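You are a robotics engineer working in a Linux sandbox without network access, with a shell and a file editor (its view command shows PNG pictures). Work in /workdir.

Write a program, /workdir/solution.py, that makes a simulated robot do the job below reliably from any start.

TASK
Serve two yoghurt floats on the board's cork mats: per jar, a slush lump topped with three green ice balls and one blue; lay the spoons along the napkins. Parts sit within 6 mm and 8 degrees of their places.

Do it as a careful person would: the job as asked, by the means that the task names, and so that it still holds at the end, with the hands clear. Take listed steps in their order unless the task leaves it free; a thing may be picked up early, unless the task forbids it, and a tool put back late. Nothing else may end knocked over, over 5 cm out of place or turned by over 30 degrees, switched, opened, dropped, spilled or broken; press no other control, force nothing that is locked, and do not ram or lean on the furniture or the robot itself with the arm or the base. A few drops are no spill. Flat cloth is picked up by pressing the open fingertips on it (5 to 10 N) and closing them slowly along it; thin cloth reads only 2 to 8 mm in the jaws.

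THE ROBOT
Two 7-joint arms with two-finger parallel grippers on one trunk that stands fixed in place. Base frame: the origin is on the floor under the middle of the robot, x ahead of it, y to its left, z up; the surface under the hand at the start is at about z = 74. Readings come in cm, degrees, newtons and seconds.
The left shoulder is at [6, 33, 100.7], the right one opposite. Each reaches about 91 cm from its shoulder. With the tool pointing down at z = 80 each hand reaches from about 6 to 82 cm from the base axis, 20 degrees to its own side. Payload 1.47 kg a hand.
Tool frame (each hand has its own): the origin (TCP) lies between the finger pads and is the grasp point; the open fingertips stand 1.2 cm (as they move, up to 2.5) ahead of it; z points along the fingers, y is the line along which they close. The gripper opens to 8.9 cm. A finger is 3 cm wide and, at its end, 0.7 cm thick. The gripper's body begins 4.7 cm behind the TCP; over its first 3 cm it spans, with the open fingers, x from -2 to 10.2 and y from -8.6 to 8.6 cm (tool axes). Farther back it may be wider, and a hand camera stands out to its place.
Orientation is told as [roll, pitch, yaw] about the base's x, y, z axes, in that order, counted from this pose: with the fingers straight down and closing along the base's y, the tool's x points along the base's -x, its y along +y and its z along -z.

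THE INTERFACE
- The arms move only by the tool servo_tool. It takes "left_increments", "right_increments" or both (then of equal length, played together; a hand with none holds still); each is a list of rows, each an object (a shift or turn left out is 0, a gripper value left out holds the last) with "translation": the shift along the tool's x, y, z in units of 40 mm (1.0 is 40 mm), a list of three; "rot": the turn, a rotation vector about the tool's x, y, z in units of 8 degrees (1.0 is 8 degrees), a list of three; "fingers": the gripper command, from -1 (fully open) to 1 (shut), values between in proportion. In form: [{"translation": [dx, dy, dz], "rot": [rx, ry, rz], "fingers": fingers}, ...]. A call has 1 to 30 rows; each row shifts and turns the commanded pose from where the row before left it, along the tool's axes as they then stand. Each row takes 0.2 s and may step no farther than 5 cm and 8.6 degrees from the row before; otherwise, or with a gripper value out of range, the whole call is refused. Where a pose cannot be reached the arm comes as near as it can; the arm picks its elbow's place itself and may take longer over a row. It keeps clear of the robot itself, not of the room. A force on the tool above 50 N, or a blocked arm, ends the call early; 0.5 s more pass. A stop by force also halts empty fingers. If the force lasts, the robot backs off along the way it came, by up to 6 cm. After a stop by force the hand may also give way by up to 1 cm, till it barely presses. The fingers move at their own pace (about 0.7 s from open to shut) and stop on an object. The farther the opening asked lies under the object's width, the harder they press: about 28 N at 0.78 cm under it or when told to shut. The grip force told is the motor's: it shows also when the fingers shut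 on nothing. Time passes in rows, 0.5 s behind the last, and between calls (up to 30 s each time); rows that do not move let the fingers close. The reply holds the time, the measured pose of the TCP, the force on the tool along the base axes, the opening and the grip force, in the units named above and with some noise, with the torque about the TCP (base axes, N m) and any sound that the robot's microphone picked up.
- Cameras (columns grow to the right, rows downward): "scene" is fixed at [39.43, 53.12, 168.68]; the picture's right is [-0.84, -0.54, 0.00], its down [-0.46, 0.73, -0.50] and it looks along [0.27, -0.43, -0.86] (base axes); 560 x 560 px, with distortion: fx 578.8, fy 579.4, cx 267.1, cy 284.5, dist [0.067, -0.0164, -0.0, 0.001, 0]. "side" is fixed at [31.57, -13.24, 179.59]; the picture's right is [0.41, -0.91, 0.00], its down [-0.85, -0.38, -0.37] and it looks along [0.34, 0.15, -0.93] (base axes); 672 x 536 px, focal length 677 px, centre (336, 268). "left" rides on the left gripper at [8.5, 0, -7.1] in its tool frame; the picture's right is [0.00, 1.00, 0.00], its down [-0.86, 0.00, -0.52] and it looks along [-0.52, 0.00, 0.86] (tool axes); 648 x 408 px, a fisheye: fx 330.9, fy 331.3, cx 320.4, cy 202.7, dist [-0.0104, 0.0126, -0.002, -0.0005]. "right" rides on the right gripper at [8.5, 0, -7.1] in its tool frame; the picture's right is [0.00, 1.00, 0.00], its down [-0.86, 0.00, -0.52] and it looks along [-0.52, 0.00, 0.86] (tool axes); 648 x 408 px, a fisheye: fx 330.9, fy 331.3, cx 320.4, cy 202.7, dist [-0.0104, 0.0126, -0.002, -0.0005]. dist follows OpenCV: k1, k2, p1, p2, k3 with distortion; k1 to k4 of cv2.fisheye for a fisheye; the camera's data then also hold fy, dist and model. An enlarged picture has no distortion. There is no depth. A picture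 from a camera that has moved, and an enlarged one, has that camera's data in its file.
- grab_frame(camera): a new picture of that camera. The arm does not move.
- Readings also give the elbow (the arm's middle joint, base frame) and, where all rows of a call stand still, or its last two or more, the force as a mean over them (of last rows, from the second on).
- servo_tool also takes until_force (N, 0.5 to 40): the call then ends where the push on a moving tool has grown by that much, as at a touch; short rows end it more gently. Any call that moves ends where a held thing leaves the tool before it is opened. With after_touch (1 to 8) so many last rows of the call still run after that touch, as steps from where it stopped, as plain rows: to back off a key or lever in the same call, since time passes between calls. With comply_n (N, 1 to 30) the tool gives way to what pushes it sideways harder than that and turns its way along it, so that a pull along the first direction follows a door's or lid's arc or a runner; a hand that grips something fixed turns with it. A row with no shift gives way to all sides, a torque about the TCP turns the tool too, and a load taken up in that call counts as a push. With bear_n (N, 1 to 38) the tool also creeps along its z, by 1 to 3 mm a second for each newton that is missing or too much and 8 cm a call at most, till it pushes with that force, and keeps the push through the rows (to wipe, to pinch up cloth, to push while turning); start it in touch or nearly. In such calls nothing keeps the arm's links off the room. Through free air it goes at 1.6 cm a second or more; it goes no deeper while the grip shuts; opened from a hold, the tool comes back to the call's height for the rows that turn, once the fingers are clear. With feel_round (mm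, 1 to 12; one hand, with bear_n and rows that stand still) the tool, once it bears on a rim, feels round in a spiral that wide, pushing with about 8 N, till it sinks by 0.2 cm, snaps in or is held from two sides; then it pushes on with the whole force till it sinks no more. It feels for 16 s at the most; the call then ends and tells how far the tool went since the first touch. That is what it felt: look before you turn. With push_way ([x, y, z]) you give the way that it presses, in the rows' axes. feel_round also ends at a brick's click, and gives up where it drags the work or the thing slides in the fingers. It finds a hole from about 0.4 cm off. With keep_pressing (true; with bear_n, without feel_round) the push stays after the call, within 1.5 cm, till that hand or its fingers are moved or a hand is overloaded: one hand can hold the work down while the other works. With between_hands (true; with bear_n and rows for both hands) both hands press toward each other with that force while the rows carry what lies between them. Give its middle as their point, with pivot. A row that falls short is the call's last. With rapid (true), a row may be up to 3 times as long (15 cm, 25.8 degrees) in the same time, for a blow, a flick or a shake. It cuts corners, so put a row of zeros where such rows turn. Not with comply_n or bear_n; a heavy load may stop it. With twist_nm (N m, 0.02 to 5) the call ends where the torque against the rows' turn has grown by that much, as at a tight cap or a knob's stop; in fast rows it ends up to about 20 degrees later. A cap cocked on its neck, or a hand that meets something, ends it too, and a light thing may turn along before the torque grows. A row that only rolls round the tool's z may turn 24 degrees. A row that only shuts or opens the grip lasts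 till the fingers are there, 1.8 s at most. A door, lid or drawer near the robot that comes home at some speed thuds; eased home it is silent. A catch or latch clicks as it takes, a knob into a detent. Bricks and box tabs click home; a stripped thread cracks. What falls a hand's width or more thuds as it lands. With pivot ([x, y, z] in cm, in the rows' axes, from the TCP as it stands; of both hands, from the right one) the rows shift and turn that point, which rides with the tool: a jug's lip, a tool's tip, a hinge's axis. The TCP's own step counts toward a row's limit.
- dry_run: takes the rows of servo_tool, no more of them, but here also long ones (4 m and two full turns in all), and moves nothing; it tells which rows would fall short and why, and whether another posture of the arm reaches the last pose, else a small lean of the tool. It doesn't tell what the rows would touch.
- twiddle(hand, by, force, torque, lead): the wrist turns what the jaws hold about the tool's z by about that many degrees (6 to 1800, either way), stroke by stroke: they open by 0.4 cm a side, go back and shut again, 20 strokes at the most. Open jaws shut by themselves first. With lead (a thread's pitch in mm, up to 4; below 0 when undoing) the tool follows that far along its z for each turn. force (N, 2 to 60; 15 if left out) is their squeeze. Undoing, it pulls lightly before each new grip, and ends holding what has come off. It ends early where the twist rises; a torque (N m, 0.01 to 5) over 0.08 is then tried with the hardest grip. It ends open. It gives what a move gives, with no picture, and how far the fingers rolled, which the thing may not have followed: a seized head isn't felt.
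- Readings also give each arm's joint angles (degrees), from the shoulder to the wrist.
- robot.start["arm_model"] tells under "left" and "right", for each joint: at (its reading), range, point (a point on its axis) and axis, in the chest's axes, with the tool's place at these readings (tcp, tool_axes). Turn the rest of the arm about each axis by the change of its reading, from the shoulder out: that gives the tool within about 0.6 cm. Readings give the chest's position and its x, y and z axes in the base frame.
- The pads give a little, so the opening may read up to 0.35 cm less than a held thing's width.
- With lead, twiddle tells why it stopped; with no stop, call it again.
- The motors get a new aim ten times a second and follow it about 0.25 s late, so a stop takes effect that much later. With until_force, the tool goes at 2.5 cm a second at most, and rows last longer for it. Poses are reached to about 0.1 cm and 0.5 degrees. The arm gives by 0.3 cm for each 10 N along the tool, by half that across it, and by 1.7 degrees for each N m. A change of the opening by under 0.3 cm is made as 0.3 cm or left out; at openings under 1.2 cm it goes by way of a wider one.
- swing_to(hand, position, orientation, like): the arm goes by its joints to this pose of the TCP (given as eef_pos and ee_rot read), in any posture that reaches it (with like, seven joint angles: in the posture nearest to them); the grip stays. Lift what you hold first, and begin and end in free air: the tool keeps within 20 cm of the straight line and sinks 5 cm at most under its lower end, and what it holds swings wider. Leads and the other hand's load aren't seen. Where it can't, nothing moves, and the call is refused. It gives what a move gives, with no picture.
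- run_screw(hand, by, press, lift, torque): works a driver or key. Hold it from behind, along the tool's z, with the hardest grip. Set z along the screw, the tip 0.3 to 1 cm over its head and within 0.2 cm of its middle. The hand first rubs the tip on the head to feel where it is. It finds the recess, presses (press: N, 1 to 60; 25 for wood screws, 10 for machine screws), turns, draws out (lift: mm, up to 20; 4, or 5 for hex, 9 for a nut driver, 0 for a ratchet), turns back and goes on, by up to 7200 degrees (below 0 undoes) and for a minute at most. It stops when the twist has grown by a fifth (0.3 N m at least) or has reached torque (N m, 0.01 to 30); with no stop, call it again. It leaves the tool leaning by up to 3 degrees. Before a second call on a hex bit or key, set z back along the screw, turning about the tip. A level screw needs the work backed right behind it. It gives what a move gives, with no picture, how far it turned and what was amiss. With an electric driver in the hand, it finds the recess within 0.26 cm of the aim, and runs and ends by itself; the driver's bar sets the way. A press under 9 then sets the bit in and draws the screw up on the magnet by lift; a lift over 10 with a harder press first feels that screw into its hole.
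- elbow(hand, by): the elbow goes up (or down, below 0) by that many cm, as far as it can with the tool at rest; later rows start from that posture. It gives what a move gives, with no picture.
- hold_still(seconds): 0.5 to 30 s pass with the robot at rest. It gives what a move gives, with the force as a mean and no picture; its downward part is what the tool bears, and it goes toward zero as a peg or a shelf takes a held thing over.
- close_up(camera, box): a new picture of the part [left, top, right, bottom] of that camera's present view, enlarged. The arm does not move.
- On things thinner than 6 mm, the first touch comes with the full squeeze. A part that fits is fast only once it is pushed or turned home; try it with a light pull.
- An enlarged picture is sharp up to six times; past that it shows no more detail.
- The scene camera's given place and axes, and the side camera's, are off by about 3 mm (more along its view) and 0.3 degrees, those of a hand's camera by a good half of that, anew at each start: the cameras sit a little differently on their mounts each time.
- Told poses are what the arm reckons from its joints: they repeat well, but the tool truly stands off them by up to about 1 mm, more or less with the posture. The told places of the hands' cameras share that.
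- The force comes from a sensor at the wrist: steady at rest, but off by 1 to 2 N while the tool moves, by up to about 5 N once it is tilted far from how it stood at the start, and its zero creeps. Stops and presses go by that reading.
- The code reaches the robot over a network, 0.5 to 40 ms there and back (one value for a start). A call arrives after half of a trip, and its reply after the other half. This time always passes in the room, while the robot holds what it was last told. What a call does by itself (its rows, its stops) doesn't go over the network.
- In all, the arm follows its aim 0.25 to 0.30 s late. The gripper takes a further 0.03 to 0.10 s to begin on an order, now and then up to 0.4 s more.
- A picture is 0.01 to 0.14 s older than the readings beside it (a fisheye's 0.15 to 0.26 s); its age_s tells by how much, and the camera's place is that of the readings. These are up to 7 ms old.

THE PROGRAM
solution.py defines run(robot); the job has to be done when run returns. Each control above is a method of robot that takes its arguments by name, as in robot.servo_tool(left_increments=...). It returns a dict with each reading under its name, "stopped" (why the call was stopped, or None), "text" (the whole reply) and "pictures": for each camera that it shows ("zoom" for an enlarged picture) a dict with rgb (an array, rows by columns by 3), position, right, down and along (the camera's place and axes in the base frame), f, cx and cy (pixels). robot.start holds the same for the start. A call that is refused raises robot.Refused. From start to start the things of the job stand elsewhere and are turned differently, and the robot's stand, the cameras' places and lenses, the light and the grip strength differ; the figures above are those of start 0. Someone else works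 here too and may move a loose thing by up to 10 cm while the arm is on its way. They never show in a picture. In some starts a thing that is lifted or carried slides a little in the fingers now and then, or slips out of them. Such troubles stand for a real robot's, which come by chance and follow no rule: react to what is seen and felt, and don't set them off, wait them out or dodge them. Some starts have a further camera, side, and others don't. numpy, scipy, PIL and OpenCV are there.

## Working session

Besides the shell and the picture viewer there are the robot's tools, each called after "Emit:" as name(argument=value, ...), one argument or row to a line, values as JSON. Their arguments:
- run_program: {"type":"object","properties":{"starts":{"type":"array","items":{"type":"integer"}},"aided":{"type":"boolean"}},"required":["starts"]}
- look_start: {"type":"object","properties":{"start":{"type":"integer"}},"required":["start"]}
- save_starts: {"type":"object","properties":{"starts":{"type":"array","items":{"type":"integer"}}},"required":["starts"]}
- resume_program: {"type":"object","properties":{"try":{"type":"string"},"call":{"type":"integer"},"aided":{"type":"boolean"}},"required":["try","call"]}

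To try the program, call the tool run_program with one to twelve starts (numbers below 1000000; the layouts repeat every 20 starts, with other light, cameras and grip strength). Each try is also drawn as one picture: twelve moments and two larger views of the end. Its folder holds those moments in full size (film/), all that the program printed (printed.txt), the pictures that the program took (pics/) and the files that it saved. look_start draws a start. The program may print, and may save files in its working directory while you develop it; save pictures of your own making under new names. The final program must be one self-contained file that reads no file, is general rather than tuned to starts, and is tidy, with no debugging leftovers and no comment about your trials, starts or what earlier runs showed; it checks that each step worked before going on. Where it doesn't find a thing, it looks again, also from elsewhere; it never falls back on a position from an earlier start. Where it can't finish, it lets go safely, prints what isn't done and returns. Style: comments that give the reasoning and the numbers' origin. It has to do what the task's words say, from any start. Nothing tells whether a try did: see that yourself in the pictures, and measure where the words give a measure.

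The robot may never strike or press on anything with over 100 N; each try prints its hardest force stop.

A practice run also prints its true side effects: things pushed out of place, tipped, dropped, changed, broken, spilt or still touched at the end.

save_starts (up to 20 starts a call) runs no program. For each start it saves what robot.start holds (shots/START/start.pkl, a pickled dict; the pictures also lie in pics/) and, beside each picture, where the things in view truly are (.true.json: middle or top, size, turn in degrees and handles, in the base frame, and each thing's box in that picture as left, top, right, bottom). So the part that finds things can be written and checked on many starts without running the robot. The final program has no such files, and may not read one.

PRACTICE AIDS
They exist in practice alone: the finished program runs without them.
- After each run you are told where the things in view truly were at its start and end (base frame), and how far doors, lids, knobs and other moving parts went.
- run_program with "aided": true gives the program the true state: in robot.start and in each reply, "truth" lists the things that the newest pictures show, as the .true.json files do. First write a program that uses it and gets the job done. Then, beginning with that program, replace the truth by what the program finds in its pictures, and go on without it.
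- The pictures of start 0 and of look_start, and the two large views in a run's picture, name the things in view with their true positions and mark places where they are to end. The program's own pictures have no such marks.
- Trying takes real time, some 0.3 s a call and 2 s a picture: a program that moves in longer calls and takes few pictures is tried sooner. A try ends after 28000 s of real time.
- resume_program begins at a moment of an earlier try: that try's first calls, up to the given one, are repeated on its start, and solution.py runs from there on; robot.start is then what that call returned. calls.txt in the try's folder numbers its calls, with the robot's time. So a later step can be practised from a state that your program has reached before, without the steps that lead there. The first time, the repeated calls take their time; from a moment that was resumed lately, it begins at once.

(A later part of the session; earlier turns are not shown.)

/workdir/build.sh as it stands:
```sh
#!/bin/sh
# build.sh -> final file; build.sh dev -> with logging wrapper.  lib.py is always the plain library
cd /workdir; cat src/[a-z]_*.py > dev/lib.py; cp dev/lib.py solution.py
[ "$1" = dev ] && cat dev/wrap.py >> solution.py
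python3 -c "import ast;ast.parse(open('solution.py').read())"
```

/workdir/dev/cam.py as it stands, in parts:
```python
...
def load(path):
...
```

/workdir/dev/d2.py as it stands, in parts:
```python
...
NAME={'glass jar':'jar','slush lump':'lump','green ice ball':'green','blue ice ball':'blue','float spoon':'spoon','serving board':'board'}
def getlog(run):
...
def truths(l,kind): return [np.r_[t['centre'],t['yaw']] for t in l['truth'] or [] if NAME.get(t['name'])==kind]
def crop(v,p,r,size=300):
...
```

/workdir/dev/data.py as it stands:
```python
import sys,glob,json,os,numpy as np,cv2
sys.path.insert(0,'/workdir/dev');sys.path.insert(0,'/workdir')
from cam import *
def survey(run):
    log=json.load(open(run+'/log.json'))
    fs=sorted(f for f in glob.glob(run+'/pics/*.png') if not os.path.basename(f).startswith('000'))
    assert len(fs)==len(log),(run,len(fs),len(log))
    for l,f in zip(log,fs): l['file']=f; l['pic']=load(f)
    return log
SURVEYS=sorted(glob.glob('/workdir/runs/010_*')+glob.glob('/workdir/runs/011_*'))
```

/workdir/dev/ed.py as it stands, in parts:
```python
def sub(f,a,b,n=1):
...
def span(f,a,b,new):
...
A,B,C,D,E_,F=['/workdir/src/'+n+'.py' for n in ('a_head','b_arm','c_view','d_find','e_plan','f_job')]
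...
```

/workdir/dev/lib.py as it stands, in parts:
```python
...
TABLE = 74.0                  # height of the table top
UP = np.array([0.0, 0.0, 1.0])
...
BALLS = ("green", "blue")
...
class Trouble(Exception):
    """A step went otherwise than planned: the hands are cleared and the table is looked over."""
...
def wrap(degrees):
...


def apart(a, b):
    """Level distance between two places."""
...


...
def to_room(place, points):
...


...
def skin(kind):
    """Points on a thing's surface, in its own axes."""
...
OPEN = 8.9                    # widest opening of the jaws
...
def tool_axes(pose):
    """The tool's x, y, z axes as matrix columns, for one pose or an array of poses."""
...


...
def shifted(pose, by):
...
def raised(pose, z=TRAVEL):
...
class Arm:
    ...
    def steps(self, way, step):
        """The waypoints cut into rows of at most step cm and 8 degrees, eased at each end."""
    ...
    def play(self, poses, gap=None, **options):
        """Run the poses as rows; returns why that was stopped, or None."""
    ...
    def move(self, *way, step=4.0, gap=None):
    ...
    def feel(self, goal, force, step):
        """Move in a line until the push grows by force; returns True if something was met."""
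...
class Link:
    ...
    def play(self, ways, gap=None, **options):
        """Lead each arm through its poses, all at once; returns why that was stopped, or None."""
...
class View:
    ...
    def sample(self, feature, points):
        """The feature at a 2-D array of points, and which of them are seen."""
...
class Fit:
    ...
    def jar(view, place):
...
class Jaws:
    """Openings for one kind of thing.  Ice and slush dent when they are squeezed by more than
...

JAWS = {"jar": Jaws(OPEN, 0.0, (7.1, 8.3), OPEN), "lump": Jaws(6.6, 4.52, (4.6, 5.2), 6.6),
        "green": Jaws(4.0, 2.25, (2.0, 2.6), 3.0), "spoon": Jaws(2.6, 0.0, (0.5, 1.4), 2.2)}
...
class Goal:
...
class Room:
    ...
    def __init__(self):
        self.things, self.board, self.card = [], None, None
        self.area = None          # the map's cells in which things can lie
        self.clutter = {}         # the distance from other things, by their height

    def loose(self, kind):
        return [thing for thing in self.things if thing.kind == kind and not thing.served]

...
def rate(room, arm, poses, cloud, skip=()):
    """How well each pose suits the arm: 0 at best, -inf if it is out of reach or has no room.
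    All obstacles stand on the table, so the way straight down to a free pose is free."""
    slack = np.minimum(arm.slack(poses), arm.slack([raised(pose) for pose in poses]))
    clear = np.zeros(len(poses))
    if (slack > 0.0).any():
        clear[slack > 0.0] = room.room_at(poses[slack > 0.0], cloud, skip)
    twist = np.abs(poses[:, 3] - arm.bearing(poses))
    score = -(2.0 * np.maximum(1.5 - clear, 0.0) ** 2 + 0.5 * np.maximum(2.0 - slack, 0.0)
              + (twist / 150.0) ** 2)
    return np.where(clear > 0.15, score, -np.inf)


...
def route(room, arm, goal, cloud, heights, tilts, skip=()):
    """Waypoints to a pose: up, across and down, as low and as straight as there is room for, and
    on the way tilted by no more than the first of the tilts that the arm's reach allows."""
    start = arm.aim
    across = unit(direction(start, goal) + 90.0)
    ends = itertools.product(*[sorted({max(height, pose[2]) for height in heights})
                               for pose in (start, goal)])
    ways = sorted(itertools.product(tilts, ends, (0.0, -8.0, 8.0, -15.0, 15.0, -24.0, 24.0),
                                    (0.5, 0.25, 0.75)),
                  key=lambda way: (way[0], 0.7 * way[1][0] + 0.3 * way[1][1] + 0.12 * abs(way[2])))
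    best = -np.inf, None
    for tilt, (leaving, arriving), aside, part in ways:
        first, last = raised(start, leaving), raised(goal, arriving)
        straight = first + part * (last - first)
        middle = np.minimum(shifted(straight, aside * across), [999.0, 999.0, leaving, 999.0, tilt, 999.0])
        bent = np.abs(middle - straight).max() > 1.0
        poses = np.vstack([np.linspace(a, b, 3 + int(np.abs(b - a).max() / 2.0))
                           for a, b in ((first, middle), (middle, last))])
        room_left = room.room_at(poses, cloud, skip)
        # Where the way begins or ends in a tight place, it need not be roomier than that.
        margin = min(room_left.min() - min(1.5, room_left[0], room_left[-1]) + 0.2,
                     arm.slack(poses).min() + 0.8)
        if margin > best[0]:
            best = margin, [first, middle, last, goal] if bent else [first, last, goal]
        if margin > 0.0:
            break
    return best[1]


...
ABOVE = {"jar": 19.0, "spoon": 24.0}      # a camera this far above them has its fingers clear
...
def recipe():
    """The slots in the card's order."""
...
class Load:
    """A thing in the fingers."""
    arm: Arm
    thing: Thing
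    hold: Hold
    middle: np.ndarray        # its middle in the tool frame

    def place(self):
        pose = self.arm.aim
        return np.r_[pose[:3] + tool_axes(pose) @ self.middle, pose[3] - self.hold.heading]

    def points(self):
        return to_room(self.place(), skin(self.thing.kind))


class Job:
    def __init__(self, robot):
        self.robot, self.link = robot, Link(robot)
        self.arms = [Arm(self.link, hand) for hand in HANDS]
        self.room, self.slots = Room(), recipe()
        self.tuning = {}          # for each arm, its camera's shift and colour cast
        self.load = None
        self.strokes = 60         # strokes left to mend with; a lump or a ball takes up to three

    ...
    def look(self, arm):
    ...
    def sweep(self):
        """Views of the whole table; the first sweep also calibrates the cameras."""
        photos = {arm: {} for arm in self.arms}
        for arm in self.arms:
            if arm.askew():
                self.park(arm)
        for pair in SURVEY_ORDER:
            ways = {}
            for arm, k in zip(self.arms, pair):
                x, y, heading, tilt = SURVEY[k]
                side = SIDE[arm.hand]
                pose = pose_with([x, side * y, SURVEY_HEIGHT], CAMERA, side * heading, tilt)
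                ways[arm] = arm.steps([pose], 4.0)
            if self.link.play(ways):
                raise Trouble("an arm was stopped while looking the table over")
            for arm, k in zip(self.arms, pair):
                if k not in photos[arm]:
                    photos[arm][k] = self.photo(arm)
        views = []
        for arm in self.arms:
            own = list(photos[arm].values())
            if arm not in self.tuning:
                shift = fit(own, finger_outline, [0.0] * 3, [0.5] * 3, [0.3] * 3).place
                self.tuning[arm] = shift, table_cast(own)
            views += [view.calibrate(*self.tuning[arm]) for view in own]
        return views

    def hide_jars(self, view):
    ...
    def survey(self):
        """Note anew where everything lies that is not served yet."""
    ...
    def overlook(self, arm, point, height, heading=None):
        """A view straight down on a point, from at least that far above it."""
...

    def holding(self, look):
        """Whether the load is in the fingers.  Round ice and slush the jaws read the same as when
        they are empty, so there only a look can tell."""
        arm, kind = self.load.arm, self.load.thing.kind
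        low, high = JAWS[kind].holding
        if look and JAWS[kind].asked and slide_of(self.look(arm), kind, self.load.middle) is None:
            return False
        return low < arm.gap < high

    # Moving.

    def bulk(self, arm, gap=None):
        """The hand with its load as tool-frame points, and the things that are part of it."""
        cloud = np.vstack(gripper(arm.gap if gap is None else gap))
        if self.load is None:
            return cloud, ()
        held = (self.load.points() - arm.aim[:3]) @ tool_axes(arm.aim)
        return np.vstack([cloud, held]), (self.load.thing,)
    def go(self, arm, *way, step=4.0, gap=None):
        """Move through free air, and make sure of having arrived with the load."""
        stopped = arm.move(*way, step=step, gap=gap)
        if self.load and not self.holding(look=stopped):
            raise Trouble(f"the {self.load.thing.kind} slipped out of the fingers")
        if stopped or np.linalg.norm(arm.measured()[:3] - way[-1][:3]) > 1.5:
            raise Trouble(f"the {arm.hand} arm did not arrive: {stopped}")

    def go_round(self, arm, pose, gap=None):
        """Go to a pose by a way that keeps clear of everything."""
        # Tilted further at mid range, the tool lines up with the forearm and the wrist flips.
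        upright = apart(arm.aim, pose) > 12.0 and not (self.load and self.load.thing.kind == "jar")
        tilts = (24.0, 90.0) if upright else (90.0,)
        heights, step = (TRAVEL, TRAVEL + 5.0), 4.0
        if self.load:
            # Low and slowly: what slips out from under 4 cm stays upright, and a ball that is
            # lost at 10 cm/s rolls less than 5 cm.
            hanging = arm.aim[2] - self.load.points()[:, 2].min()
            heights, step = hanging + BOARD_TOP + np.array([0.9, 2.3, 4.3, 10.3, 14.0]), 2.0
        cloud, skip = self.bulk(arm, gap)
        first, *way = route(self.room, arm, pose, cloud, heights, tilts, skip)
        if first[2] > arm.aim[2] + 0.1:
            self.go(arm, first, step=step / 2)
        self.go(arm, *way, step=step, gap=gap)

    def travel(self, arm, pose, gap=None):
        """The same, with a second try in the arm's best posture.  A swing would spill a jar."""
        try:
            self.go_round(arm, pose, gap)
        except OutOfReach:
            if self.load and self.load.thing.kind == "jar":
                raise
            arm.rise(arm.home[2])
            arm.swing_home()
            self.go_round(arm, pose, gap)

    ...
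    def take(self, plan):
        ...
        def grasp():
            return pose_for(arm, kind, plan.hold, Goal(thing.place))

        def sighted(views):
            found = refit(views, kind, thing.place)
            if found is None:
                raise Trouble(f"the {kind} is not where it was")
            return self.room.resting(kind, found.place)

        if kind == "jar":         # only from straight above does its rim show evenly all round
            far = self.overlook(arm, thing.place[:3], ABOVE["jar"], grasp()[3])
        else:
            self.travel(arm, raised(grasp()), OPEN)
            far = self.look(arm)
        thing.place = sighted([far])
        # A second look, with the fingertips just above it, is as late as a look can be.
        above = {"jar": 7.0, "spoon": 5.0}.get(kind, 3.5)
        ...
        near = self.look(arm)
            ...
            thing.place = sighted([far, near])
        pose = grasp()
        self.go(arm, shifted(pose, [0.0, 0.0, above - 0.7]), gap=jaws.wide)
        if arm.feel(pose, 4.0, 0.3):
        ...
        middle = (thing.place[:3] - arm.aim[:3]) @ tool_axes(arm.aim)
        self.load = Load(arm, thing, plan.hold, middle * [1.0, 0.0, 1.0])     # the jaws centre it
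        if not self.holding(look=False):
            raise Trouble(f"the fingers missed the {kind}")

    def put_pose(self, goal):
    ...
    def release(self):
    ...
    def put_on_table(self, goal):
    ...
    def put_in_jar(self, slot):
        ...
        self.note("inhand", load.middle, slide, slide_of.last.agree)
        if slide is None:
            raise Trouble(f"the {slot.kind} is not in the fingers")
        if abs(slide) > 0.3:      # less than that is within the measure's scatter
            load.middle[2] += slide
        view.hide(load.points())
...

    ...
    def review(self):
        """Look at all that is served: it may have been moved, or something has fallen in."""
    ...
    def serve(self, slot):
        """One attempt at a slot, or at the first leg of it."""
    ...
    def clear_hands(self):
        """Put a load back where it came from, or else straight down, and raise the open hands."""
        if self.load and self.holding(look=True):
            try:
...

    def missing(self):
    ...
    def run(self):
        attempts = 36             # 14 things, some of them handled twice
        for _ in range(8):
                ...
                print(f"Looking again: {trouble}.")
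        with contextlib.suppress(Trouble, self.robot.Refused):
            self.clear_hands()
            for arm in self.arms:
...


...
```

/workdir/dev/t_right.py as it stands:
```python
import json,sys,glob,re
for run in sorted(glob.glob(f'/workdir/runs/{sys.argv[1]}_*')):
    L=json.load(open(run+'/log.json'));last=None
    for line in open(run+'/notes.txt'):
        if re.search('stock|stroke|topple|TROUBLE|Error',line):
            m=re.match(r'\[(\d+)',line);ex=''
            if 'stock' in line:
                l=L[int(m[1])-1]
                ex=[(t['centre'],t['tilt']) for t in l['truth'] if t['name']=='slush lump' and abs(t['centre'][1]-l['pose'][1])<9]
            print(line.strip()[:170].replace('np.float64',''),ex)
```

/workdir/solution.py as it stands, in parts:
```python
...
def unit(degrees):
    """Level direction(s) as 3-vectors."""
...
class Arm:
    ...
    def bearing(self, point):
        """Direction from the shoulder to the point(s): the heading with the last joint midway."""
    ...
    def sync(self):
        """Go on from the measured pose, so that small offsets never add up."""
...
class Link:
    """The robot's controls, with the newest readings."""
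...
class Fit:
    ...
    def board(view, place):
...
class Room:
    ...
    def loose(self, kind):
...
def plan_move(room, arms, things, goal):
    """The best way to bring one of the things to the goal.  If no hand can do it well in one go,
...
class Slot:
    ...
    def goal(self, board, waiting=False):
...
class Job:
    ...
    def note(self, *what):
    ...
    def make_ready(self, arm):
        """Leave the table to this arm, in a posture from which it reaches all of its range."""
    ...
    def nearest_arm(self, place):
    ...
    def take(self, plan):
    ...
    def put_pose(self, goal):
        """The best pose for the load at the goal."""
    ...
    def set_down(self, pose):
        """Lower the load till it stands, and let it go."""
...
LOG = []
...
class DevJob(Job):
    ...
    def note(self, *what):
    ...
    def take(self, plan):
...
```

```bash
cd /workdir/dev && cat > ev.py <<'E'
"""ev.py RUN... : final errors from the last truth in log.json"""
from d2 import *
if __name__=='__main__':
  for run in sys.argv[1:]:
    log=json.load(open(run+'/log.json'));out=[];bad=False
    b=[truths(l,'board')[0] for l in log if truths(l,'board')][-1];b[2]=75.7
    for sl in S.recipe():
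        g=S.to_room(b,np.array(sl.offset)+(sl.jar.offset if sl.jar else 0))
        for l in log[::-1]:
            c=[t for t in l['truth'] or [] if NAME.get(t['name'])==sl.kind and S.apart(t['centre'],g)<1.5]
            if c:
                t=min(c,key=lambda t:S.apart(t['centre'],g));e=np.linalg.norm(t['centre']-g);a=S.wrap(t['yaw']-b[3])
                tl=t['tilt'] if sl.kind not in S.BALLS else 0
                out.append(f"{sl.kind[0]}{e:.2f}"+(f"/{a:.0f}" if sl.kind=='spoon' else '')+(f"T{tl}" if tl>3 else ''))
                bad|=e>0.6 or tl>8 or (sl.kind=='spoon' and abs(a)>8);break
        else: out.append(sl.kind[0]+'---');bad=True
    print(run.split('/')[-1],'BAD' if bad else 'ok ',*out)
E
python ev.py ../runs/037*; python t_right.py 037 2>&1 | grep -E "stock|stroke" | grep -E -B0 -A1 "\(\(" | cut -c1-170 | sed 's/np.float64//g' | head -80
```

```text
037_start106 ok  j0.11 j0.26 l0.13 l0.32 g0.13 g0.10 g0.04 b0.02 g0.54 g0.34 g0.34 b0.33 s0.08/1 s0.05/1
037_start148 ok  j0.10 j0.00 l0.10 l0.10 g0.18 g0.22 g0.18 b0.24 g0.39 g0.15 g0.29 b0.17 s0.14/0 s0.10/0
037_start169 BAD j0.18 j0.04 l0.10 l0.04 g0.12 g0.11 g0.23 b0.06 g0.20 g0.09 g0.24 b0.08 s0.15/0 s0.19/-179T180
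037_start190 ok  j0.11 j0.07 l0.24 l0.25 g0.15 g0.03 g0.23 b0.09 g0.10 g0.21 g0.22 b0.12 s0.03/0 s0.08/1
037_start274 ok  j0.14 j0.00 l0.00 l0.22 g0.08 g0.24 g0.08 b0.15 g0.25 g0.28 g0.19 b0.26 s0.10/0 s0.14/0
037_start295 ok  j0.14 j0.10 l0.00 l0.22 g0.29 g0.38 g0.08 b0.26 g0.25 g0.29 g0.24 b0.13 s0.10/-1 s0.00/0
037_start316 ok  j0.09 j0.12 l0.14 l0.13 g0.17 g0.06 g0.30 b0.21 g0.11 g0.13 g0.12 b0.14 s0.07/1 s0.27/1
037_start337 BAD j0.11 j0.16 l0.33 l--- g--- g--- g--- b--- g--- g--- g--- b--- s--- s---
037_start358 ok  j0.08 j0.20 l0.12 l0.30 g0.26 g0.29 g0.36 b0.21 g0.21 g0.26 g0.44 b0.18 s0.11/0 s0.08/1
037_start379 ok  j0.10 j0.05 l0.10 l0.05 g0.15 g0.14 g0.15 b0.21 g0.19 g0.03 g0.05 b0.10 s0.18/0 s0.09/-3
037_start400 ok  j0.15 j0.16 l0.06 l0.04 g0.19 g0.15 g0.25 b0.13 g0.16 g0.17 g0.29 b0.11 s0.04/1 s0.18/1
037_start421 ok  j0.16 j0.14 l0.25 l0.07 g0.24 g0.15 g0.14 b0.10 g0.26 g0.24 g0.17 b0.29 s0.04/0 s0.31/0
[27 t239] stock [-0.07 -0.4 ] off 0.41 [((268.93590105782243), 90.0)] [([32.6, 1.0, 79.9], 0), ([48.2, 3.6, 81.0], 96)]
[27 t264] stroke [-4.44  0.   -8.  ] [0.05 2.8  0.  ] -0.21 0.3 2.0 [ 0.1 -0.3  3. ] 
[28 t269] stock [-0.06 -0.45] off 0.46 [((268.86349299960017), 90.0)] [([32.6, 1.0, 79.9], 0), ([48.2, 3.6, 81.0], 96)]
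[28 t290] stroke [-4.43  0.   -8.  ] [0.06 2.8  0.  ] -0.22 0.3 2.0 [-0.4  0.9  4.6] 
[29 t295] stock [-0.09  1.13] off 1.13 [((279.66900261182354), 57.0)] [([32.6, 1.0, 79.9], 0), ([48.1, 5.1, 81.0], 55)]
[29 t319] stroke [-79.44   8.     0.  ] [-0.08  1.   -0.3 ] -0.11 0.1 1.6 [-0.5 -0.2  0.2] 
--
[22 t204] stock [0.95 0.85] off 1.28 [((214.09692636284683), 68.0)] [([63.4, 10.0, 81.0], 96)]
[22 t223] stroke [ 7.49 -8.    0.  ] [ 0.74  0.67 -0.3 ] -0.19 0.5 1.6 [ 0.2 -0.1  1. ] 
[24 t235] stock [0.69 0.49] off 0.85 [((220.8258278552747), 95.0)] [([63.4, 9.9, 81.0], 96), ([51.7, 23.9, 75.7], 0)]
[24 t257] stroke [-127.45    8.      0.  ] [1.66 1.44 0.  ] -0.22 0.5 1.8 [-0.8 -1.1  1.7] 
[25 t261] stock [-1.2  -0.87] off 1.49 [((238.18530730117246), 45.0)] [([61.8, 8.8, 81.0], 54)]
[25 t279] stroke [-127.54   -8.      8.  ] [-0.32 -0.23 -0.12] -0.21 0.7 1.5 [0.1 0.3 2. ] 
[26 t285] stock [-1.15 -0.87] off 1.44 [((261.4580011547087), 45.0)] [([61.8, 8.8, 81.0], 54)]
[26 t303] stroke [-127.52   -8.      8.  ] [-0.32 -0.24 -0.12] -0.19 0.4 1.4 [0.  0.2 2.1] 
[27 t308] stock [-0.98 -0.88] off 1.31 [((304.57363177527606), 45.0)] [([61.8, 8.8, 80.9], 53)]
[27 t324] stroke [-127.53   -8.      0.  ] [-0.3  -0.27 -0.12] -0.15 0.0 2.9 [0.2 0.  2.3] 
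[28 t330] stock [-0.93 -0.58] off 1.1 [((393.4100744456763), 45.0)] [([61.8, 8.8, 80.9], 50)]
[28 t348] stroke [-142.53   -8.      0.  ] [-0.59 -0.37 -0.21] -0.15 0.2 1.9 [ 0.3  0.  -0.3] 
--
[33 t390] stock [-0.78  0.46] off 0.9 [((272.05171925167656), 90.0)] [([60.2, -6.0, 81.1], 90)]
[33 t415] stroke [-35.65  16.    -8.  ] [-0.09  2.5   0.  ] -0.18 0.5 1.9 [ 0.4 -1.4  0.1] 
[34 t420] stock [-0.77  0.59] off 0.97 [((277.17567564209514), 90.0)] [([60.1, -5.9, 81.0], 84)]
[34 t444] stroke [-50.7   8.    0. ] [-0.27  2.18  0.  ] -0.2 1.2 2.1 [-0.1 -0.4  1.1] 
[35 t449] stock [-0.48  0.47] off 0.67 [((281.9974600759838), 90.0)] [([60.4, -6.0, 81.0], 84)]
[35 t472] stroke [-50.68   0.     0.  ] [-0.46  2.15  0.  ] -0.2 0.3 2.5 [ 0.4 -1.3  4.2] 
[36 t477] stock [-0.04 -0.09] off 0.1 [((288.9949249469835), 90.0)] [([60.9, -6.6, 81.0], 84)]
[36 t504] stroke [ 9.33  0.   -8.  ] [-0.81  2.36  0.  ] -0.24 0.1 1.9 [ 0.1 -0.1  3.9] 
[37 t509] stock [-0.58  0.79] off 0.98 [((283.1272513817725), 57.0)] [([60.2, -5.7, 81.0], 56)]
[37 t531] stroke [-20.81   8.     0.  ] [-0.59  0.8  -0.3 ] -0.04 0.3 1.4 [-0.4 -0.2  3.4] 
[38 t536] stock [-0.56  0.75] off 0.93 [((279.16984012247156), 57.0)] [([60.2, -5.7, 81.0], 54)]
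[38 t556] stroke [-35.79   8.     0.  ] [-0.6  0.8 -0.3] -0.07 0.8 2.2 [ 0.9 -1.7  4.9] 
[39 t561] stock [-0.62  0.7 ] off 0.94 [((278.80790309319644), 57.0)] [([60.2, -5.7, 81.0], 53)]
[39 t578] stroke [-35.69   8.     0.  ] [-0.66  0.75 -0.3 ] -0.05 0.5 1.7 [ 0.3 -1.   3.5] 
[40 t582] stock [-0.6   0.69] off 0.91 [((278.5962775218384), 57.0)] [([60.3, -5.7, 80.9], 52)]
[40 t601] stroke [-35.68   8.     0.  ] [-0.65  0.76 -0.3 ] -0.07 0.3 2.2 [-0.1 -1.2  3.2] 
[41 t606] stock [-0.57  0.7 ] off 0.91 [((283.14845438565567), 57.0)] [([60.3, -5.7, 80.9], 52)]
[41 t628] stroke [-35.68   8.    -8.  ] [-0.82  1.01 -0.39] -0.51 0.7 1.8 [-0.2 -0.5  0.7] 
--
[22 t180] stock [-0.62  0.62] off 0.87 [((309.0989147920432), 45.0)] [([37.7, 9.6, 80.9], 46)]
[22 t194] no stroke False -0.6 [ 0.  -0.3  0. ] 
[23 t199] stock [-0.35  0.73] off 0.81 [((315.94322070271625), 45.0)] [([37.9, 9.8, 80.8], 37)]
[23 t213] no stroke False -0.6 [ 0.3 -0.3  0.1] 
--
[23 t194] stock [ 1.09 -0.39] off 1.16 [((168.21768211182837), 68.0)] [([55.7, 16.6, 81.1], 66), ([52.1, 30.7, 75.7], 0)]
[23 t215] stroke [-33.14  -8.     0.  ] [ 1.22 -0.44 -0.39] 0.12 0.2 1.9 [0.5 0.2 0.5] 
[24 t220] stock [ 1.04 -0.26] off 1.08 [((169.07513945129682), 57.0)] [([55.6, 16.7, 81.0], 54)]
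[24 t243] stroke [-3.19 -8.    0.  ] [ 0.97 -0.25 -0.3 ] -0.08 0.3 2.3 [0.  0.3 2.6] 
[25 t248] stock [ 1.09 -0.29] off 1.13 [((172.06347018610327), 45.0)] [([55.6, 16.7, 81.0], 54)]
[25 t266] stroke [-3.21 -8.    8.  ] [ 0.68 -0.18 -0.21] -0.12 0.5 1.6 [0.1 0.2 1.1] 
[26 t271] stock [ 1.08 -0.26] off 1.11 [((168.12941754719316), 45.0)] [([55.6, 16.7, 81.0], 54)]
[26 t289] stroke [-3.23 -8.    0.  ] [ 0.68 -0.16 -0.21] -0.03 0.0 2.8 [0.1 0.2 1.6] 
[27 t294] stock [ 1.06 -0.26] off 1.09 [((169.90143555468245), 45.0)] [([55.6, 16.7, 81.0], 53)]
[27 t311] stroke [-3.23 -8.    0.  ] [ 0.68 -0.17 -0.21] -0.06 0.7 0.2 [0.2 0.3 1.4] 
[28 t315] stock [ 1.12 -0.25] off 1.15 [((160.4106615852245), 45.0)] [([55.6, 16.7, 80.9], 52)]
[28 t337] stroke [-3.23 -8.    8.  ] [ 0.68 -0.15 -0.21] -0.12 0.2 2.0 [-0.8  0.6  4. ] 
[29 t342] stock [ 1.   -0.24] off 1.02 [((164.84701716360263), 45.0)] [([55.6, 16.7, 80.9], 48)]
[29 t361] stroke [-3.23 -8.    0.  ] [ 0.68 -0.16 -0.21] -0.09 0.0 1.8 [-0.2  0.  -0.2] 
```

```bash
cd /workdir && for r in runs/0{15,16,17,18,19,20,21,22,37}_*; do [ -f $r/notes.txt ] && grep -E "took|down|release" $r/notes.txt | awk -v r=$r '/took/{t=$(NF-1)} /down/{s=$0; sub(/.*\[ */,"",s); split(s,a," "); d=a[3]} /release/{s=$0; sub(/\] \[.*/,"",s); sub(/^.*release \[[^]]*\] /,"",s); split(s,b," "); if(d>0.25) print r,t,b[1],d; d=0}'; done; grep -l "spoon slipped" runs/*/notes.txt runs/*/printed.txt; grep -h "slipped" runs/0{15,16,21,22,37}_*/printed.txt | sort | uniq -c; ls runs | cut -d_ -f1 | uniq -c | tr '\n' ' '; cat dev/x_fall.py
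```

```text
runs/021_start0 1.08 1.08 0.48
runs/022_start106 7.8 7.68 0.51
runs/022_start169 7.64 7.56 0.52
runs/022_start190 7.75 7.59 0.49
runs/022_start190 7.73 7.57 0.73
runs/022_start190 7.73 7.64 0.34
runs/037_start106 7.75 7.65 0.56
runs/037_start379 1.12 1.08 0.62
runs/022_start148/notes.txt
runs/037_start169/notes.txt
runs/022_start148/printed.txt
runs/037_start169/printed.txt
      2 Looking again: the jar slipped out of the fingers.
      2 Looking again: the lump slipped out of the fingers.
      2 Looking again: the spoon slipped out of the fingers.
      1 002       1 003       1 004       1 005       1 006       1 009       2 010       8 011       2 012       1 013       3 014       1 015       4 016       1 017       1 018       1 019       2 020       2 021       8 022       3 023       4 024       4 025       4 026       1 027       1 028       1 029       1 030       1 031       1 032       1 033       1 034       1 035       4 036      12 037 
NM={'jar':'glass jar','lump':'slush lump','green':'green ice ball','blue':'blue ice ball','spoon':'float spoon'}
def run(robot):
    job=DevJob(robot);job.clear_hands();job.survey();room=job.room
    kind={62:'green',43:'spoon',58:'jar',69:'spoon'}[int(round(room.board[0]))]
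    for n in range(14):
        try:
            step=(4.,2.)[n%2];z=(TRAVEL,TRAVEL,80.,80.)[n%4]
            things=room.loose(kind)
            if not things: job.note('NONE');break
            P=np.array(list(itertools.product(np.arange(36.,70.,2),np.arange(-40.,41.,2),[TABLE])))
            thing=min(things,key=lambda t:apart(t.place,[45,0]))
            c=np.minimum(room.clearance(P,(TABLE,thing)),12)*room.area[cells(P)]-0.1*np.abs(P[:,1])-.1*np.abs(P[:,0]-45)
            spot=Goal(np.r_[P[c.argmax()][:2],TABLE+HALF[kind],thing.place[3]])
            plan=plan_move(room,job.arms,[thing],spot);arm=plan.arm
            job.take(plan)
            p=job.put_pose(plan.goal)
            if kind=='jar': p[2]+=(2.6,4.,6.,2.6)[n%4];step=2.
            else: p[2]=z
            d=unit(90.)*np.sign(p[1]+.01)
            job.travel(arm,shifted(p,2*step*d))
            before=robot.grab_frame(camera='scene')['truth']
            poses=[shifted(p,(2-k)*step*d) for k in range(1,5)]
            rows=arm.rows(poses);rows[1]['fingers']=-1.
            job.load=None
            job.link.reading=robot.servo_tool(**{arm.hand+'_increments':rows});arm.sync()
            job.clear_hands()
            for a in job.arms: job.park(a)
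            T=robot.grab_frame(camera='scene')['truth']
            new=[t for t in T if t['name']==NM[kind] and all(np.abs(np.subtract(t['centre'],b['centre'])).max()>.15 for b in before)]
            job.note('FALL',kind,step,p[2],[(np.subtract(t['centre'],np.r_[p[:2],0]).round(1).tolist(),t['tilt']) for t in new])
            job.survey()
        except (Trouble,robot.Refused) as t:
            job.clear_hands();job.survey()
    json.dump(LOG, open('log.json', 'w'))
```

```bash
cd /workdir && cp -r src src_037 && cat dev/ed.py && cat > /tmp/e.py <<'E'
import sys;sys.path.insert(0,'dev');from ed import *
sub(F,'''    middle: np.ndarray        # its middle in the tool frame

    def place''','''    middle: np.ndarray        # its middle in the tool frame
    gap: float                # the opening with it there

    def place''')
span(F,'    def holding(self, look):','    # Moving.','''    def look_past_jars(self, arm, thing):
        """A view of a thing, or None if too much of it is seen through a served jar."""
        view, points = self.look(arm), to_room(thing.place, skin(thing.kind))[None]
        shown = view.sample("light", points)[1].sum()
        self.hide_jars(view)
        return view if view.sample("light", points)[1].sum() > 0.7 * shown else None

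    def check_load(self, stopped=None):
        """Make sure that the load is still held as it was taken."""
        load = self.load
        kind, gap = load.thing.kind, load.arm.gap
        low, high = JAWS[kind].holding
        if "left the tool" in (stopped or "") or not low < gap < high:
            self.load = None
            raise Trouble(f"the {kind} is not in the fingers")
        slide = 4.0 * (load.gap - gap)        # a jar narrows by 0.25 cm for each cm of its height
        if kind == "jar" and slide > 1.0:
            load.middle -= slide * UP @ tool_axes(load.arm.aim)
            load.gap = gap
            raise Trouble("the jar slid down in the fingers")

    def carries_jar(self):
        return self.load is not None and self.load.thing.kind == "jar"

''')
span(F,'        stopped = arm.move(*way, step=step, gap=gap)','        if stopped or np.linalg','''        poses = arm.steps(way, step)
        # A jar that slips is caught again by its neck, and that ends no call.  It goes in legs of
        # two rows, so that it is not dragged far before the opening shows it.
        leg = 2 if self.carries_jar() else len(poses)
        for first in range(0, len(poses), leg):
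            stopped = arm.play(poses[first:first + leg], gap)
            if self.load:
                self.check_load(stopped)
            if stopped:
                break
''')
sub(F,'not (self.load and self.load.thing.kind == "jar")','not self.carries_jar()')
sub(F,'            if self.load and self.load.thing.kind == "jar":\n','            if self.carries_jar():\n')
sub(F,'''            # lost at 10 cm/s rolls less than 5 cm.
            hanging = arm.aim[2] - self.load.points()[:, 2].min()
''','''            # lost at 10 cm/s rolls less than 5 cm.  A jar needs room to slide unnoticed.
            hanging = arm.aim[2] - self.load.points()[:, 2].min() + 0.7 * self.carries_jar()
''')
span(F,'        if kind == "jar":         # only from straight','        pose = grasp()\n','''        far = None
        if kind != "jar":         # only from straight above does a rim show evenly all round
            self.travel(arm, raised(grasp()), OPEN)
            far = self.look_past_jars(arm, thing)
        far = far or self.overlook(arm, thing.place[:3], ABOVE["jar"], grasp()[3])
        thing.place = sighted([far])
        # A second look, with the fingertips just above it, is as late as a look can be.
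        above = {"jar": 7.0, "spoon": 5.0}.get(kind, 3.5)
        self.travel(arm, shifted(grasp(), [0.0, 0.0, above]), max(jaws.wide, 5.0))
        near = self.look_past_jars(arm, thing)
        if near:
            place = sighted([near])
            if apart(place, thing.place) > 0.5:
                thing.place = place
            elif kind != "jar":
                thing.place = sighted([far, near])
''')
sub(F,'''        self.load = Load(arm, thing, plan.hold, middle * [1.0, 0.0, 1.0])     # the jaws centre it
        if not self.holding(look=False):
            raise Trouble(f"the fingers missed the {kind}")
''','''        middle[1] = 0.0           # the jaws centre it
        self.load = Load(arm, thing, plan.hold, middle, arm.gap)
        self.check_load()
''')
sub(F,'''        if slide is None:
            raise Trouble(f"the {slot.kind} is not in the fingers")
        if abs(slide) > 0.3:      # less than that is within the measure's scatter
''','''        if slide is None and slot.kind in BALLS:      # round a ball the jaws read as when empty
            raise Trouble(f"the {slot.kind} does not show between the fingers")
        if slide and abs(slide) > 0.3:                # less than that is the measure's scatter
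''')
span(F,'        if self.load and self.holding(look=True):','        self.load = None\n        for arm in self.arms:','''        for _ in range(2):
            with contextlib.suppress(Trouble):
                if self.load:
                    self.put_on_table(Goal(self.load.thing.place))
        if self.load:
            arm = self.load.arm
            arm.feel(shifted(arm.aim, [0.0, 0.0, TABLE - arm.aim[2]]), 3.0, 0.3)
            self.release()
''')
sub(F,'        self.load = None\n        for arm in self.arms:','        for arm in self.arms:')
span(F,'        attempts = 36','        with contextlib.suppress(Trouble, self.robot.Refused):\n            self.clear_hands()','''        attempts, failures = 48, 0        # 14 things, some of them handled twice
        for _ in range(16):
            try:
                self.clear_hands()
                self.survey()
                self.review()
                while self.missing() and attempts:
                    attempts -= 1
                    self.serve(self.missing()[0])
                    self.room.blur = failures = 0
                self.review()
                if not (self.missing() and attempts):
                    break
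            except (Trouble, self.robot.Refused) as trouble:
                print(f"Looking again: {trouble}.")
                self.room.blur = min(0.4 * failures, 1.0)
                failures += 1
''')
sub(E_,'''"jar": Jaws(OPEN, 0.0, (7.1, 8.3), OPEN)''','''"jar": Jaws(OPEN, 0.0, (6.7, 8.6), OPEN)''')
sub(E_,'''        self.clutter = {}         # the distance from other things, by their height
''','''        self.clutter = {}         # the distance from other things, by their height
        self.blur = 0.0           # of the poses' scores, so that what failed is tried otherwise
        self.chance = np.random.default_rng(0)
''')
sub(E_,'''    return np.where(clear > 0.15, score, -np.inf)''','''    return np.where(clear > 0.15, room.chance.normal(score, room.blur), -np.inf)''')
sub(E_,'(0.5, 0.25, 0.75)),','(0.75, 0.5, 0.25)),')
E
python /tmp/e.py && ./build.sh dev && grep -n "holding" src/*.py; python - <<'E'
import sys;sys.path.insert(0,'/workdir/dev')
from d2 import *
log=getlog('022_start148')
for i,l in enumerate(log):
    s=[(t['centre'],t['yaw'],t['tilt']) for t in l['truth'] or [] if t['name']=='float spoon' and t['tilt']>3]
    if s: print(i,l['hand'],s);j=i
ims=[crop(view(log[i]),np.array([t['centre'] for t in log[i]['truth'] if t['name']=='float spoon' and t['tilt']>3][0]),11,430)[0] for i in range(j-7,j+1) if [t for t in log[i]['truth'] if t['name']=='float spoon' and t['tilt']>3]][-3:]
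cv2.imwrite('/tmp/a.png',np.hstack(ims))
E
```

```text
def sub(f,a,b,n=1):
    s=open(f).read();assert s.count(a)>=1,(f,a);open(f,'w').write(s.replace(a,b) if n==0 else s.replace(a,b,n))
def span(f,a,b,new):
    s=open(f).read();i=s.index(a);j=s.index(b,i);open(f,'w').write(s[:i]+new+s[j:])
A,B,C,D,E_,F=['/workdir/src/'+n+'.py' for n in ('a_head','b_arm','c_view','d_find','e_plan','f_job')]
W='/workdir/dev/wrap.py'
src/e_plan.py:17:    holding: tuple            # what the opening reads with it in the grip
src/e_plan.py:45:    end = tip(np.mean(JAWS[kind].holding))
src/e_plan.py:196:    cloud = np.vstack(gripper(jaws.wide) + gripper(np.mean(jaws.holding))[0:8:4])
src/f_job.py:180:        low, high = JAWS[kind].holding
88 left [([68.0, -31.5, 75.7], 5.0, 88)]
89 right [([68.0, -31.5, 75.7], 5.0, 88)]
90 left [([68.0, -31.5, 75.7], 5.0, 88)]
91 right [([68.0, -31.5, 75.7], 5.0, 88)]
92 left [([68.0, -31.5, 75.7], 5.0, 88)]
93 right [([68.0, -31.5, 75.7], 5.0, 88)]
94 right [([68.0, -31.5, 75.7], 5.0, 88)]
95 left [([68.0, -31.5, 75.7], 5.0, 88)]
96 left [([68.0, -31.5, 75.7], 5.0, 88)]
97 left [([68.0, -31.5, 75.7], 5.0, 88)]
98 left [([68.0, -31.5, 75.7], 5.0, 88)]
99 right [([68.0, -31.5, 75.7], 5.0, 88)]
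100 right [([68.0, -31.5, 75.7], 5.0, 88)]
101 right [([68.0, -31.5, 75.7], 5.0, 88)]
102 left [([68.0, -31.5, 75.7], 5.0, 88)]
103 right [([68.0, -31.5, 75.7], 5.0, 88)]
104 left [([68.0, -31.5, 75.7], 5.0, 88)]
105 right [([68.0, -31.5, 75.7], 5.0, 88)]
106 left [([68.0, -31.5, 75.7], 5.0, 88)]
107 right [([68.0, -31.5, 75.7], 5.0, 88)]
108 right [([68.0, -31.5, 75.7], 5.0, 88)]
109 left [([68.0, -31.5, 75.7], 5.0, 88)]
110 left [([68.0, -31.5, 75.7], 5.0, 88)]
111 left [([68.0, -31.5, 75.7], 5.0, 88)]
112 left [([68.0, -31.5, 75.7], 5.0, 88)]
113 right [([68.0, -31.5, 75.7], 5.0, 88)]
114 right [([68.0, -31.5, 75.7], 5.0, 88)]
115 right [([68.0, -31.5, 75.7], 5.0, 88)]
116 left [([68.0, -31.5, 75.7], 5.0, 88)]
117 right [([68.0, -31.5, 75.7], 5.0, 88)]
118 left [([68.0, -31.5, 75.7], 5.0, 88)]
119 right [([68.0, -31.5, 75.7], 5.0, 88)]
120 left [([68.0, -31.5, 75.7], 5.0, 88)]
121 right [([68.0, -31.5, 75.7], 5.0, 88)]
122 right [([68.0, -31.5, 75.7], 5.0, 88)]
123 left [([68.0, -31.5, 75.7], 5.0, 88)]
124 left [([68.0, -31.5, 75.7], 5.0, 88)]
125 left [([68.0, -31.5, 75.7], 5.0, 88)]
126 right [([68.0, -31.5, 75.7], 5.0, 88)]
127 right [([68.0, -31.5, 75.7], 5.0, 88)]
128 right [([68.0, -31.5, 75.7], 5.0, 88)]
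129 left [([68.0, -31.5, 75.7], 5.0, 88)]
130 right [([68.0, -31.5, 75.7], 5.0, 88)]
131 left [([68.0, -31.5, 75.7], 5.0, 88)]
132 right [([68.0, -31.5, 75.7], 5.0, 88)]
133 left [([68.0, -31.5, 75.7], 5.0, 88)]
134 right [([68.0, -31.5, 75.7], 5.0, 88)]
135 right [([68.0, -31.5, 75.7], 5.0, 88)]
136 left [([68.0, -31.5, 75.7], 5.0, 88)]
137 left [([68.0, -31.5, 75.7], 5.0, 88)]
138 left [([68.0, -31.5, 75.7], 5.0, 88)]
139 right [([68.0, -31.5, 75.7], 5.0, 88)]
140 right [([68.0, -31.5, 75.7], 5.0, 88)]
141 right [([68.0, -31.5, 75.7], 5.0, 88)]
142 left [([68.0, -31.5, 75.7], 5.0, 88)]
143 right [([68.0, -31.5, 75.7], 5.0, 88)]
144 left [([68.0, -31.5, 75.7], 5.0, 88)]
145 right [([68.0, -31.5, 75.7], 5.0, 88)]
146 left [([68.0, -31.5, 75.7], 5.0, 88)]
147 right [([68.0, -31.5, 75.7], 5.0, 88)]
148 right [([68.0, -31.5, 75.7], 5.0, 88)]
149 left [([68.0, -31.5, 75.7], 5.0, 88)]
150 left [([68.0, -31.5, 75.7], 5.0, 88)]
151 left [([68.0, -31.5, 75.7], 5.0, 88)]
152 right [([68.0, -31.5, 75.7], 5.0, 88)]
153 right [([68.0, -31.5, 75.7], 5.0, 88)]
154 right [([68.0, -31.5, 75.7], 5.0, 88)]
155 left [([68.0, -31.5, 75.7], 5.0, 88)]
156 right [([68.0, -31.5, 75.7], 5.0, 88)]
157 left [([68.0, -31.5, 75.7], 5.0, 88)]
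158 right [([68.0, -31.5, 75.7], 5.0, 88)]
159 left [([68.0, -31.5, 75.7], 5.0, 88)]
160 right [([68.0, -31.5, 75.7], 5.0, 88)]
161 right [([68.0, -31.5, 75.7], 5.0, 88)]
162 left [([68.0, -31.5, 75.7], 5.0, 88)]
163 left [([68.0, -31.5, 75.7], 5.0, 88)]
164 left [([68.0, -31.5, 75.7], 5.0, 88)]
165 right [([68.0, -31.5, 75.7], 5.0, 88)]
166 right [([68.0, -31.5, 75.7], 5.0, 88)]
167 right [([68.0, -31.5, 75.7], 5.0, 88)]
```

View /tmp/a.png

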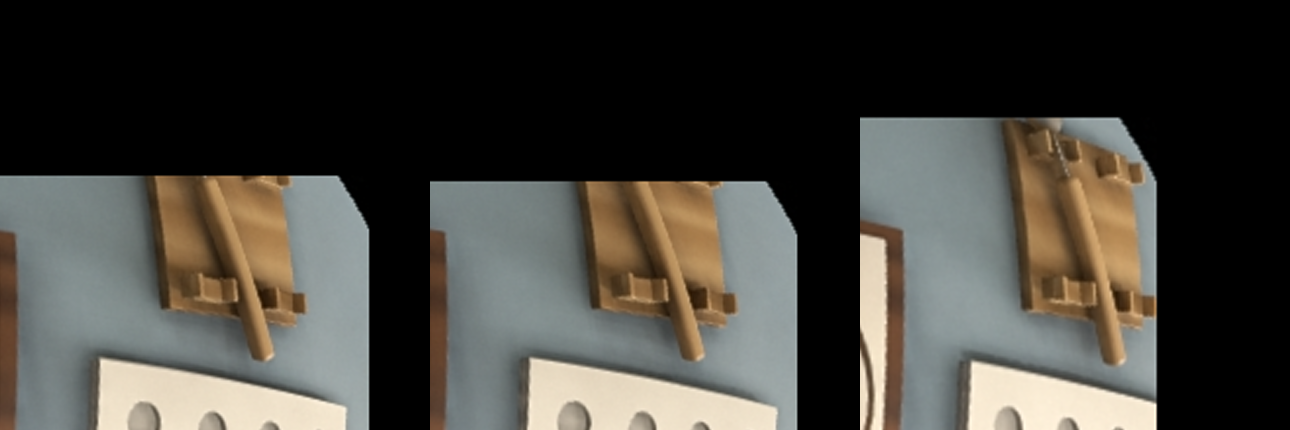

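```bash
cd /workdir && cat > dev/inject.py <<'E'

# dev: let go of a load on purpose, some rows after it was taken
RNG=None;FUSE=[None];CHANCE={}
_play2=Link.play
def play2(self,ways,gap=None,**o):
    if FUSE[0] is None or JOB.load is None or o or len(ways)>1: return _play2(self,ways,gap,**o)
    (arm,poses),=ways.items()
    if FUSE[0]+3>len(poses):
        FUSE[0]=max(FUSE[0]-len(poses),0);return _play2(self,ways,gap,**o)
    k=FUSE[0];FUSE[0]=None
    if k>26: _play2(self,{arm:poses[:k-26]});poses=poses[k-26:];k=26
    rows=arm.rows(poses[:k+3]);rows[k]['fingers']=float(np.clip(1-2*(arm.gap+1.3)/OPEN,-1,1))
    self.reading=self.robot.servo_tool(**{arm.hand+'_increments':rows});arm.sync()
    JOB.note('INJECT',JOB.load.thing.kind,JOB.load.place())
    return 'the held thing left the tool'
Link.play=play2
_take2=DevJob.take
def take2(self,plan):
    global JOB,RNG
    JOB=self;FUSE[0]=None
    if RNG is None: RNG=np.random.default_rng(int(abs(self.room.board[0])*1e4)%100000)
    _take2(self,plan)
    if RNG.random()<CHANCE.get(plan.thing.kind,0): FUSE[0]=int(RNG.choice([RNG.integers(2,12),RNG.integers(2,30)]))
DevJob.take=take2
_rel2=DevJob.release
def rel2(self): FUSE[0]=None;_rel2(self)
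DevJob.release=rel2
E
cat > dev/x_spoon.py <<'E'

def run(robot):
  try:
    job=DevJob(robot);job.clear_hands();job.survey();room=job.room
    CHANCE['spoon']=1.
    spoons=room.loose('spoon')
    for slot in job.slots[-2:]:
        try:
            plan=plan_move(room,job.arms,spoons,slot.goal(room.board));spoons.remove(plan.thing)
            job.make_ready(plan.arm);job.take(plan)
            job.travel(plan.arm,shifted(job.put_pose(plan.goal),[0,0,2.]))
            job.set_down(job.put_pose(plan.goal))
        except (Trouble,robot.Refused): pass
        job.load=None;job.clear_hands()
    job.survey()
    T={}
    for l in LOG[-8:]:
        for t in l['truth']:
            if t['name']=='float spoon': T[tuple(t['centre'])]=t
    for t in T.values():
        job.note('SPOON',t['centre'],t['yaw'],t['tilt'])
        p=np.array(t['centre']);arm=job.nearest_arm(p);job.make_ready(arm)
        try:
            job.overlook(arm,p,20.,arm.bearing(p))
            for side in (0.,180.):
                job.overlook(arm,p+9*unit(t['yaw']+side),16.,arm.bearing(p))
        except Trouble: pass
    job.clear_hands()
  except Exception: print('CRASH', traceback.format_exc()[-500:])
  json.dump(LOG, open('log.json', 'w'))
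E
./build.sh dev && cat dev/inject.py dev/x_spoon.py >> solution.py && python -c "import solution"; python - <<'E'
import json,glob
t=json.load(open(glob.glob('/workdir/runs/037_start169/log.json')[0]))
print([x for x in t[92]['truth'] if x['name']=='float spoon'][0])
E
```

```text
{'name': 'float spoon', 'centre': [70.2, -20.8, 74.5], 'size': [2.5, 14.2, 1.0], 'yaw': 109.0, 'tilt': 180, 'foot_top_z': [74.0, 75.0]}
```

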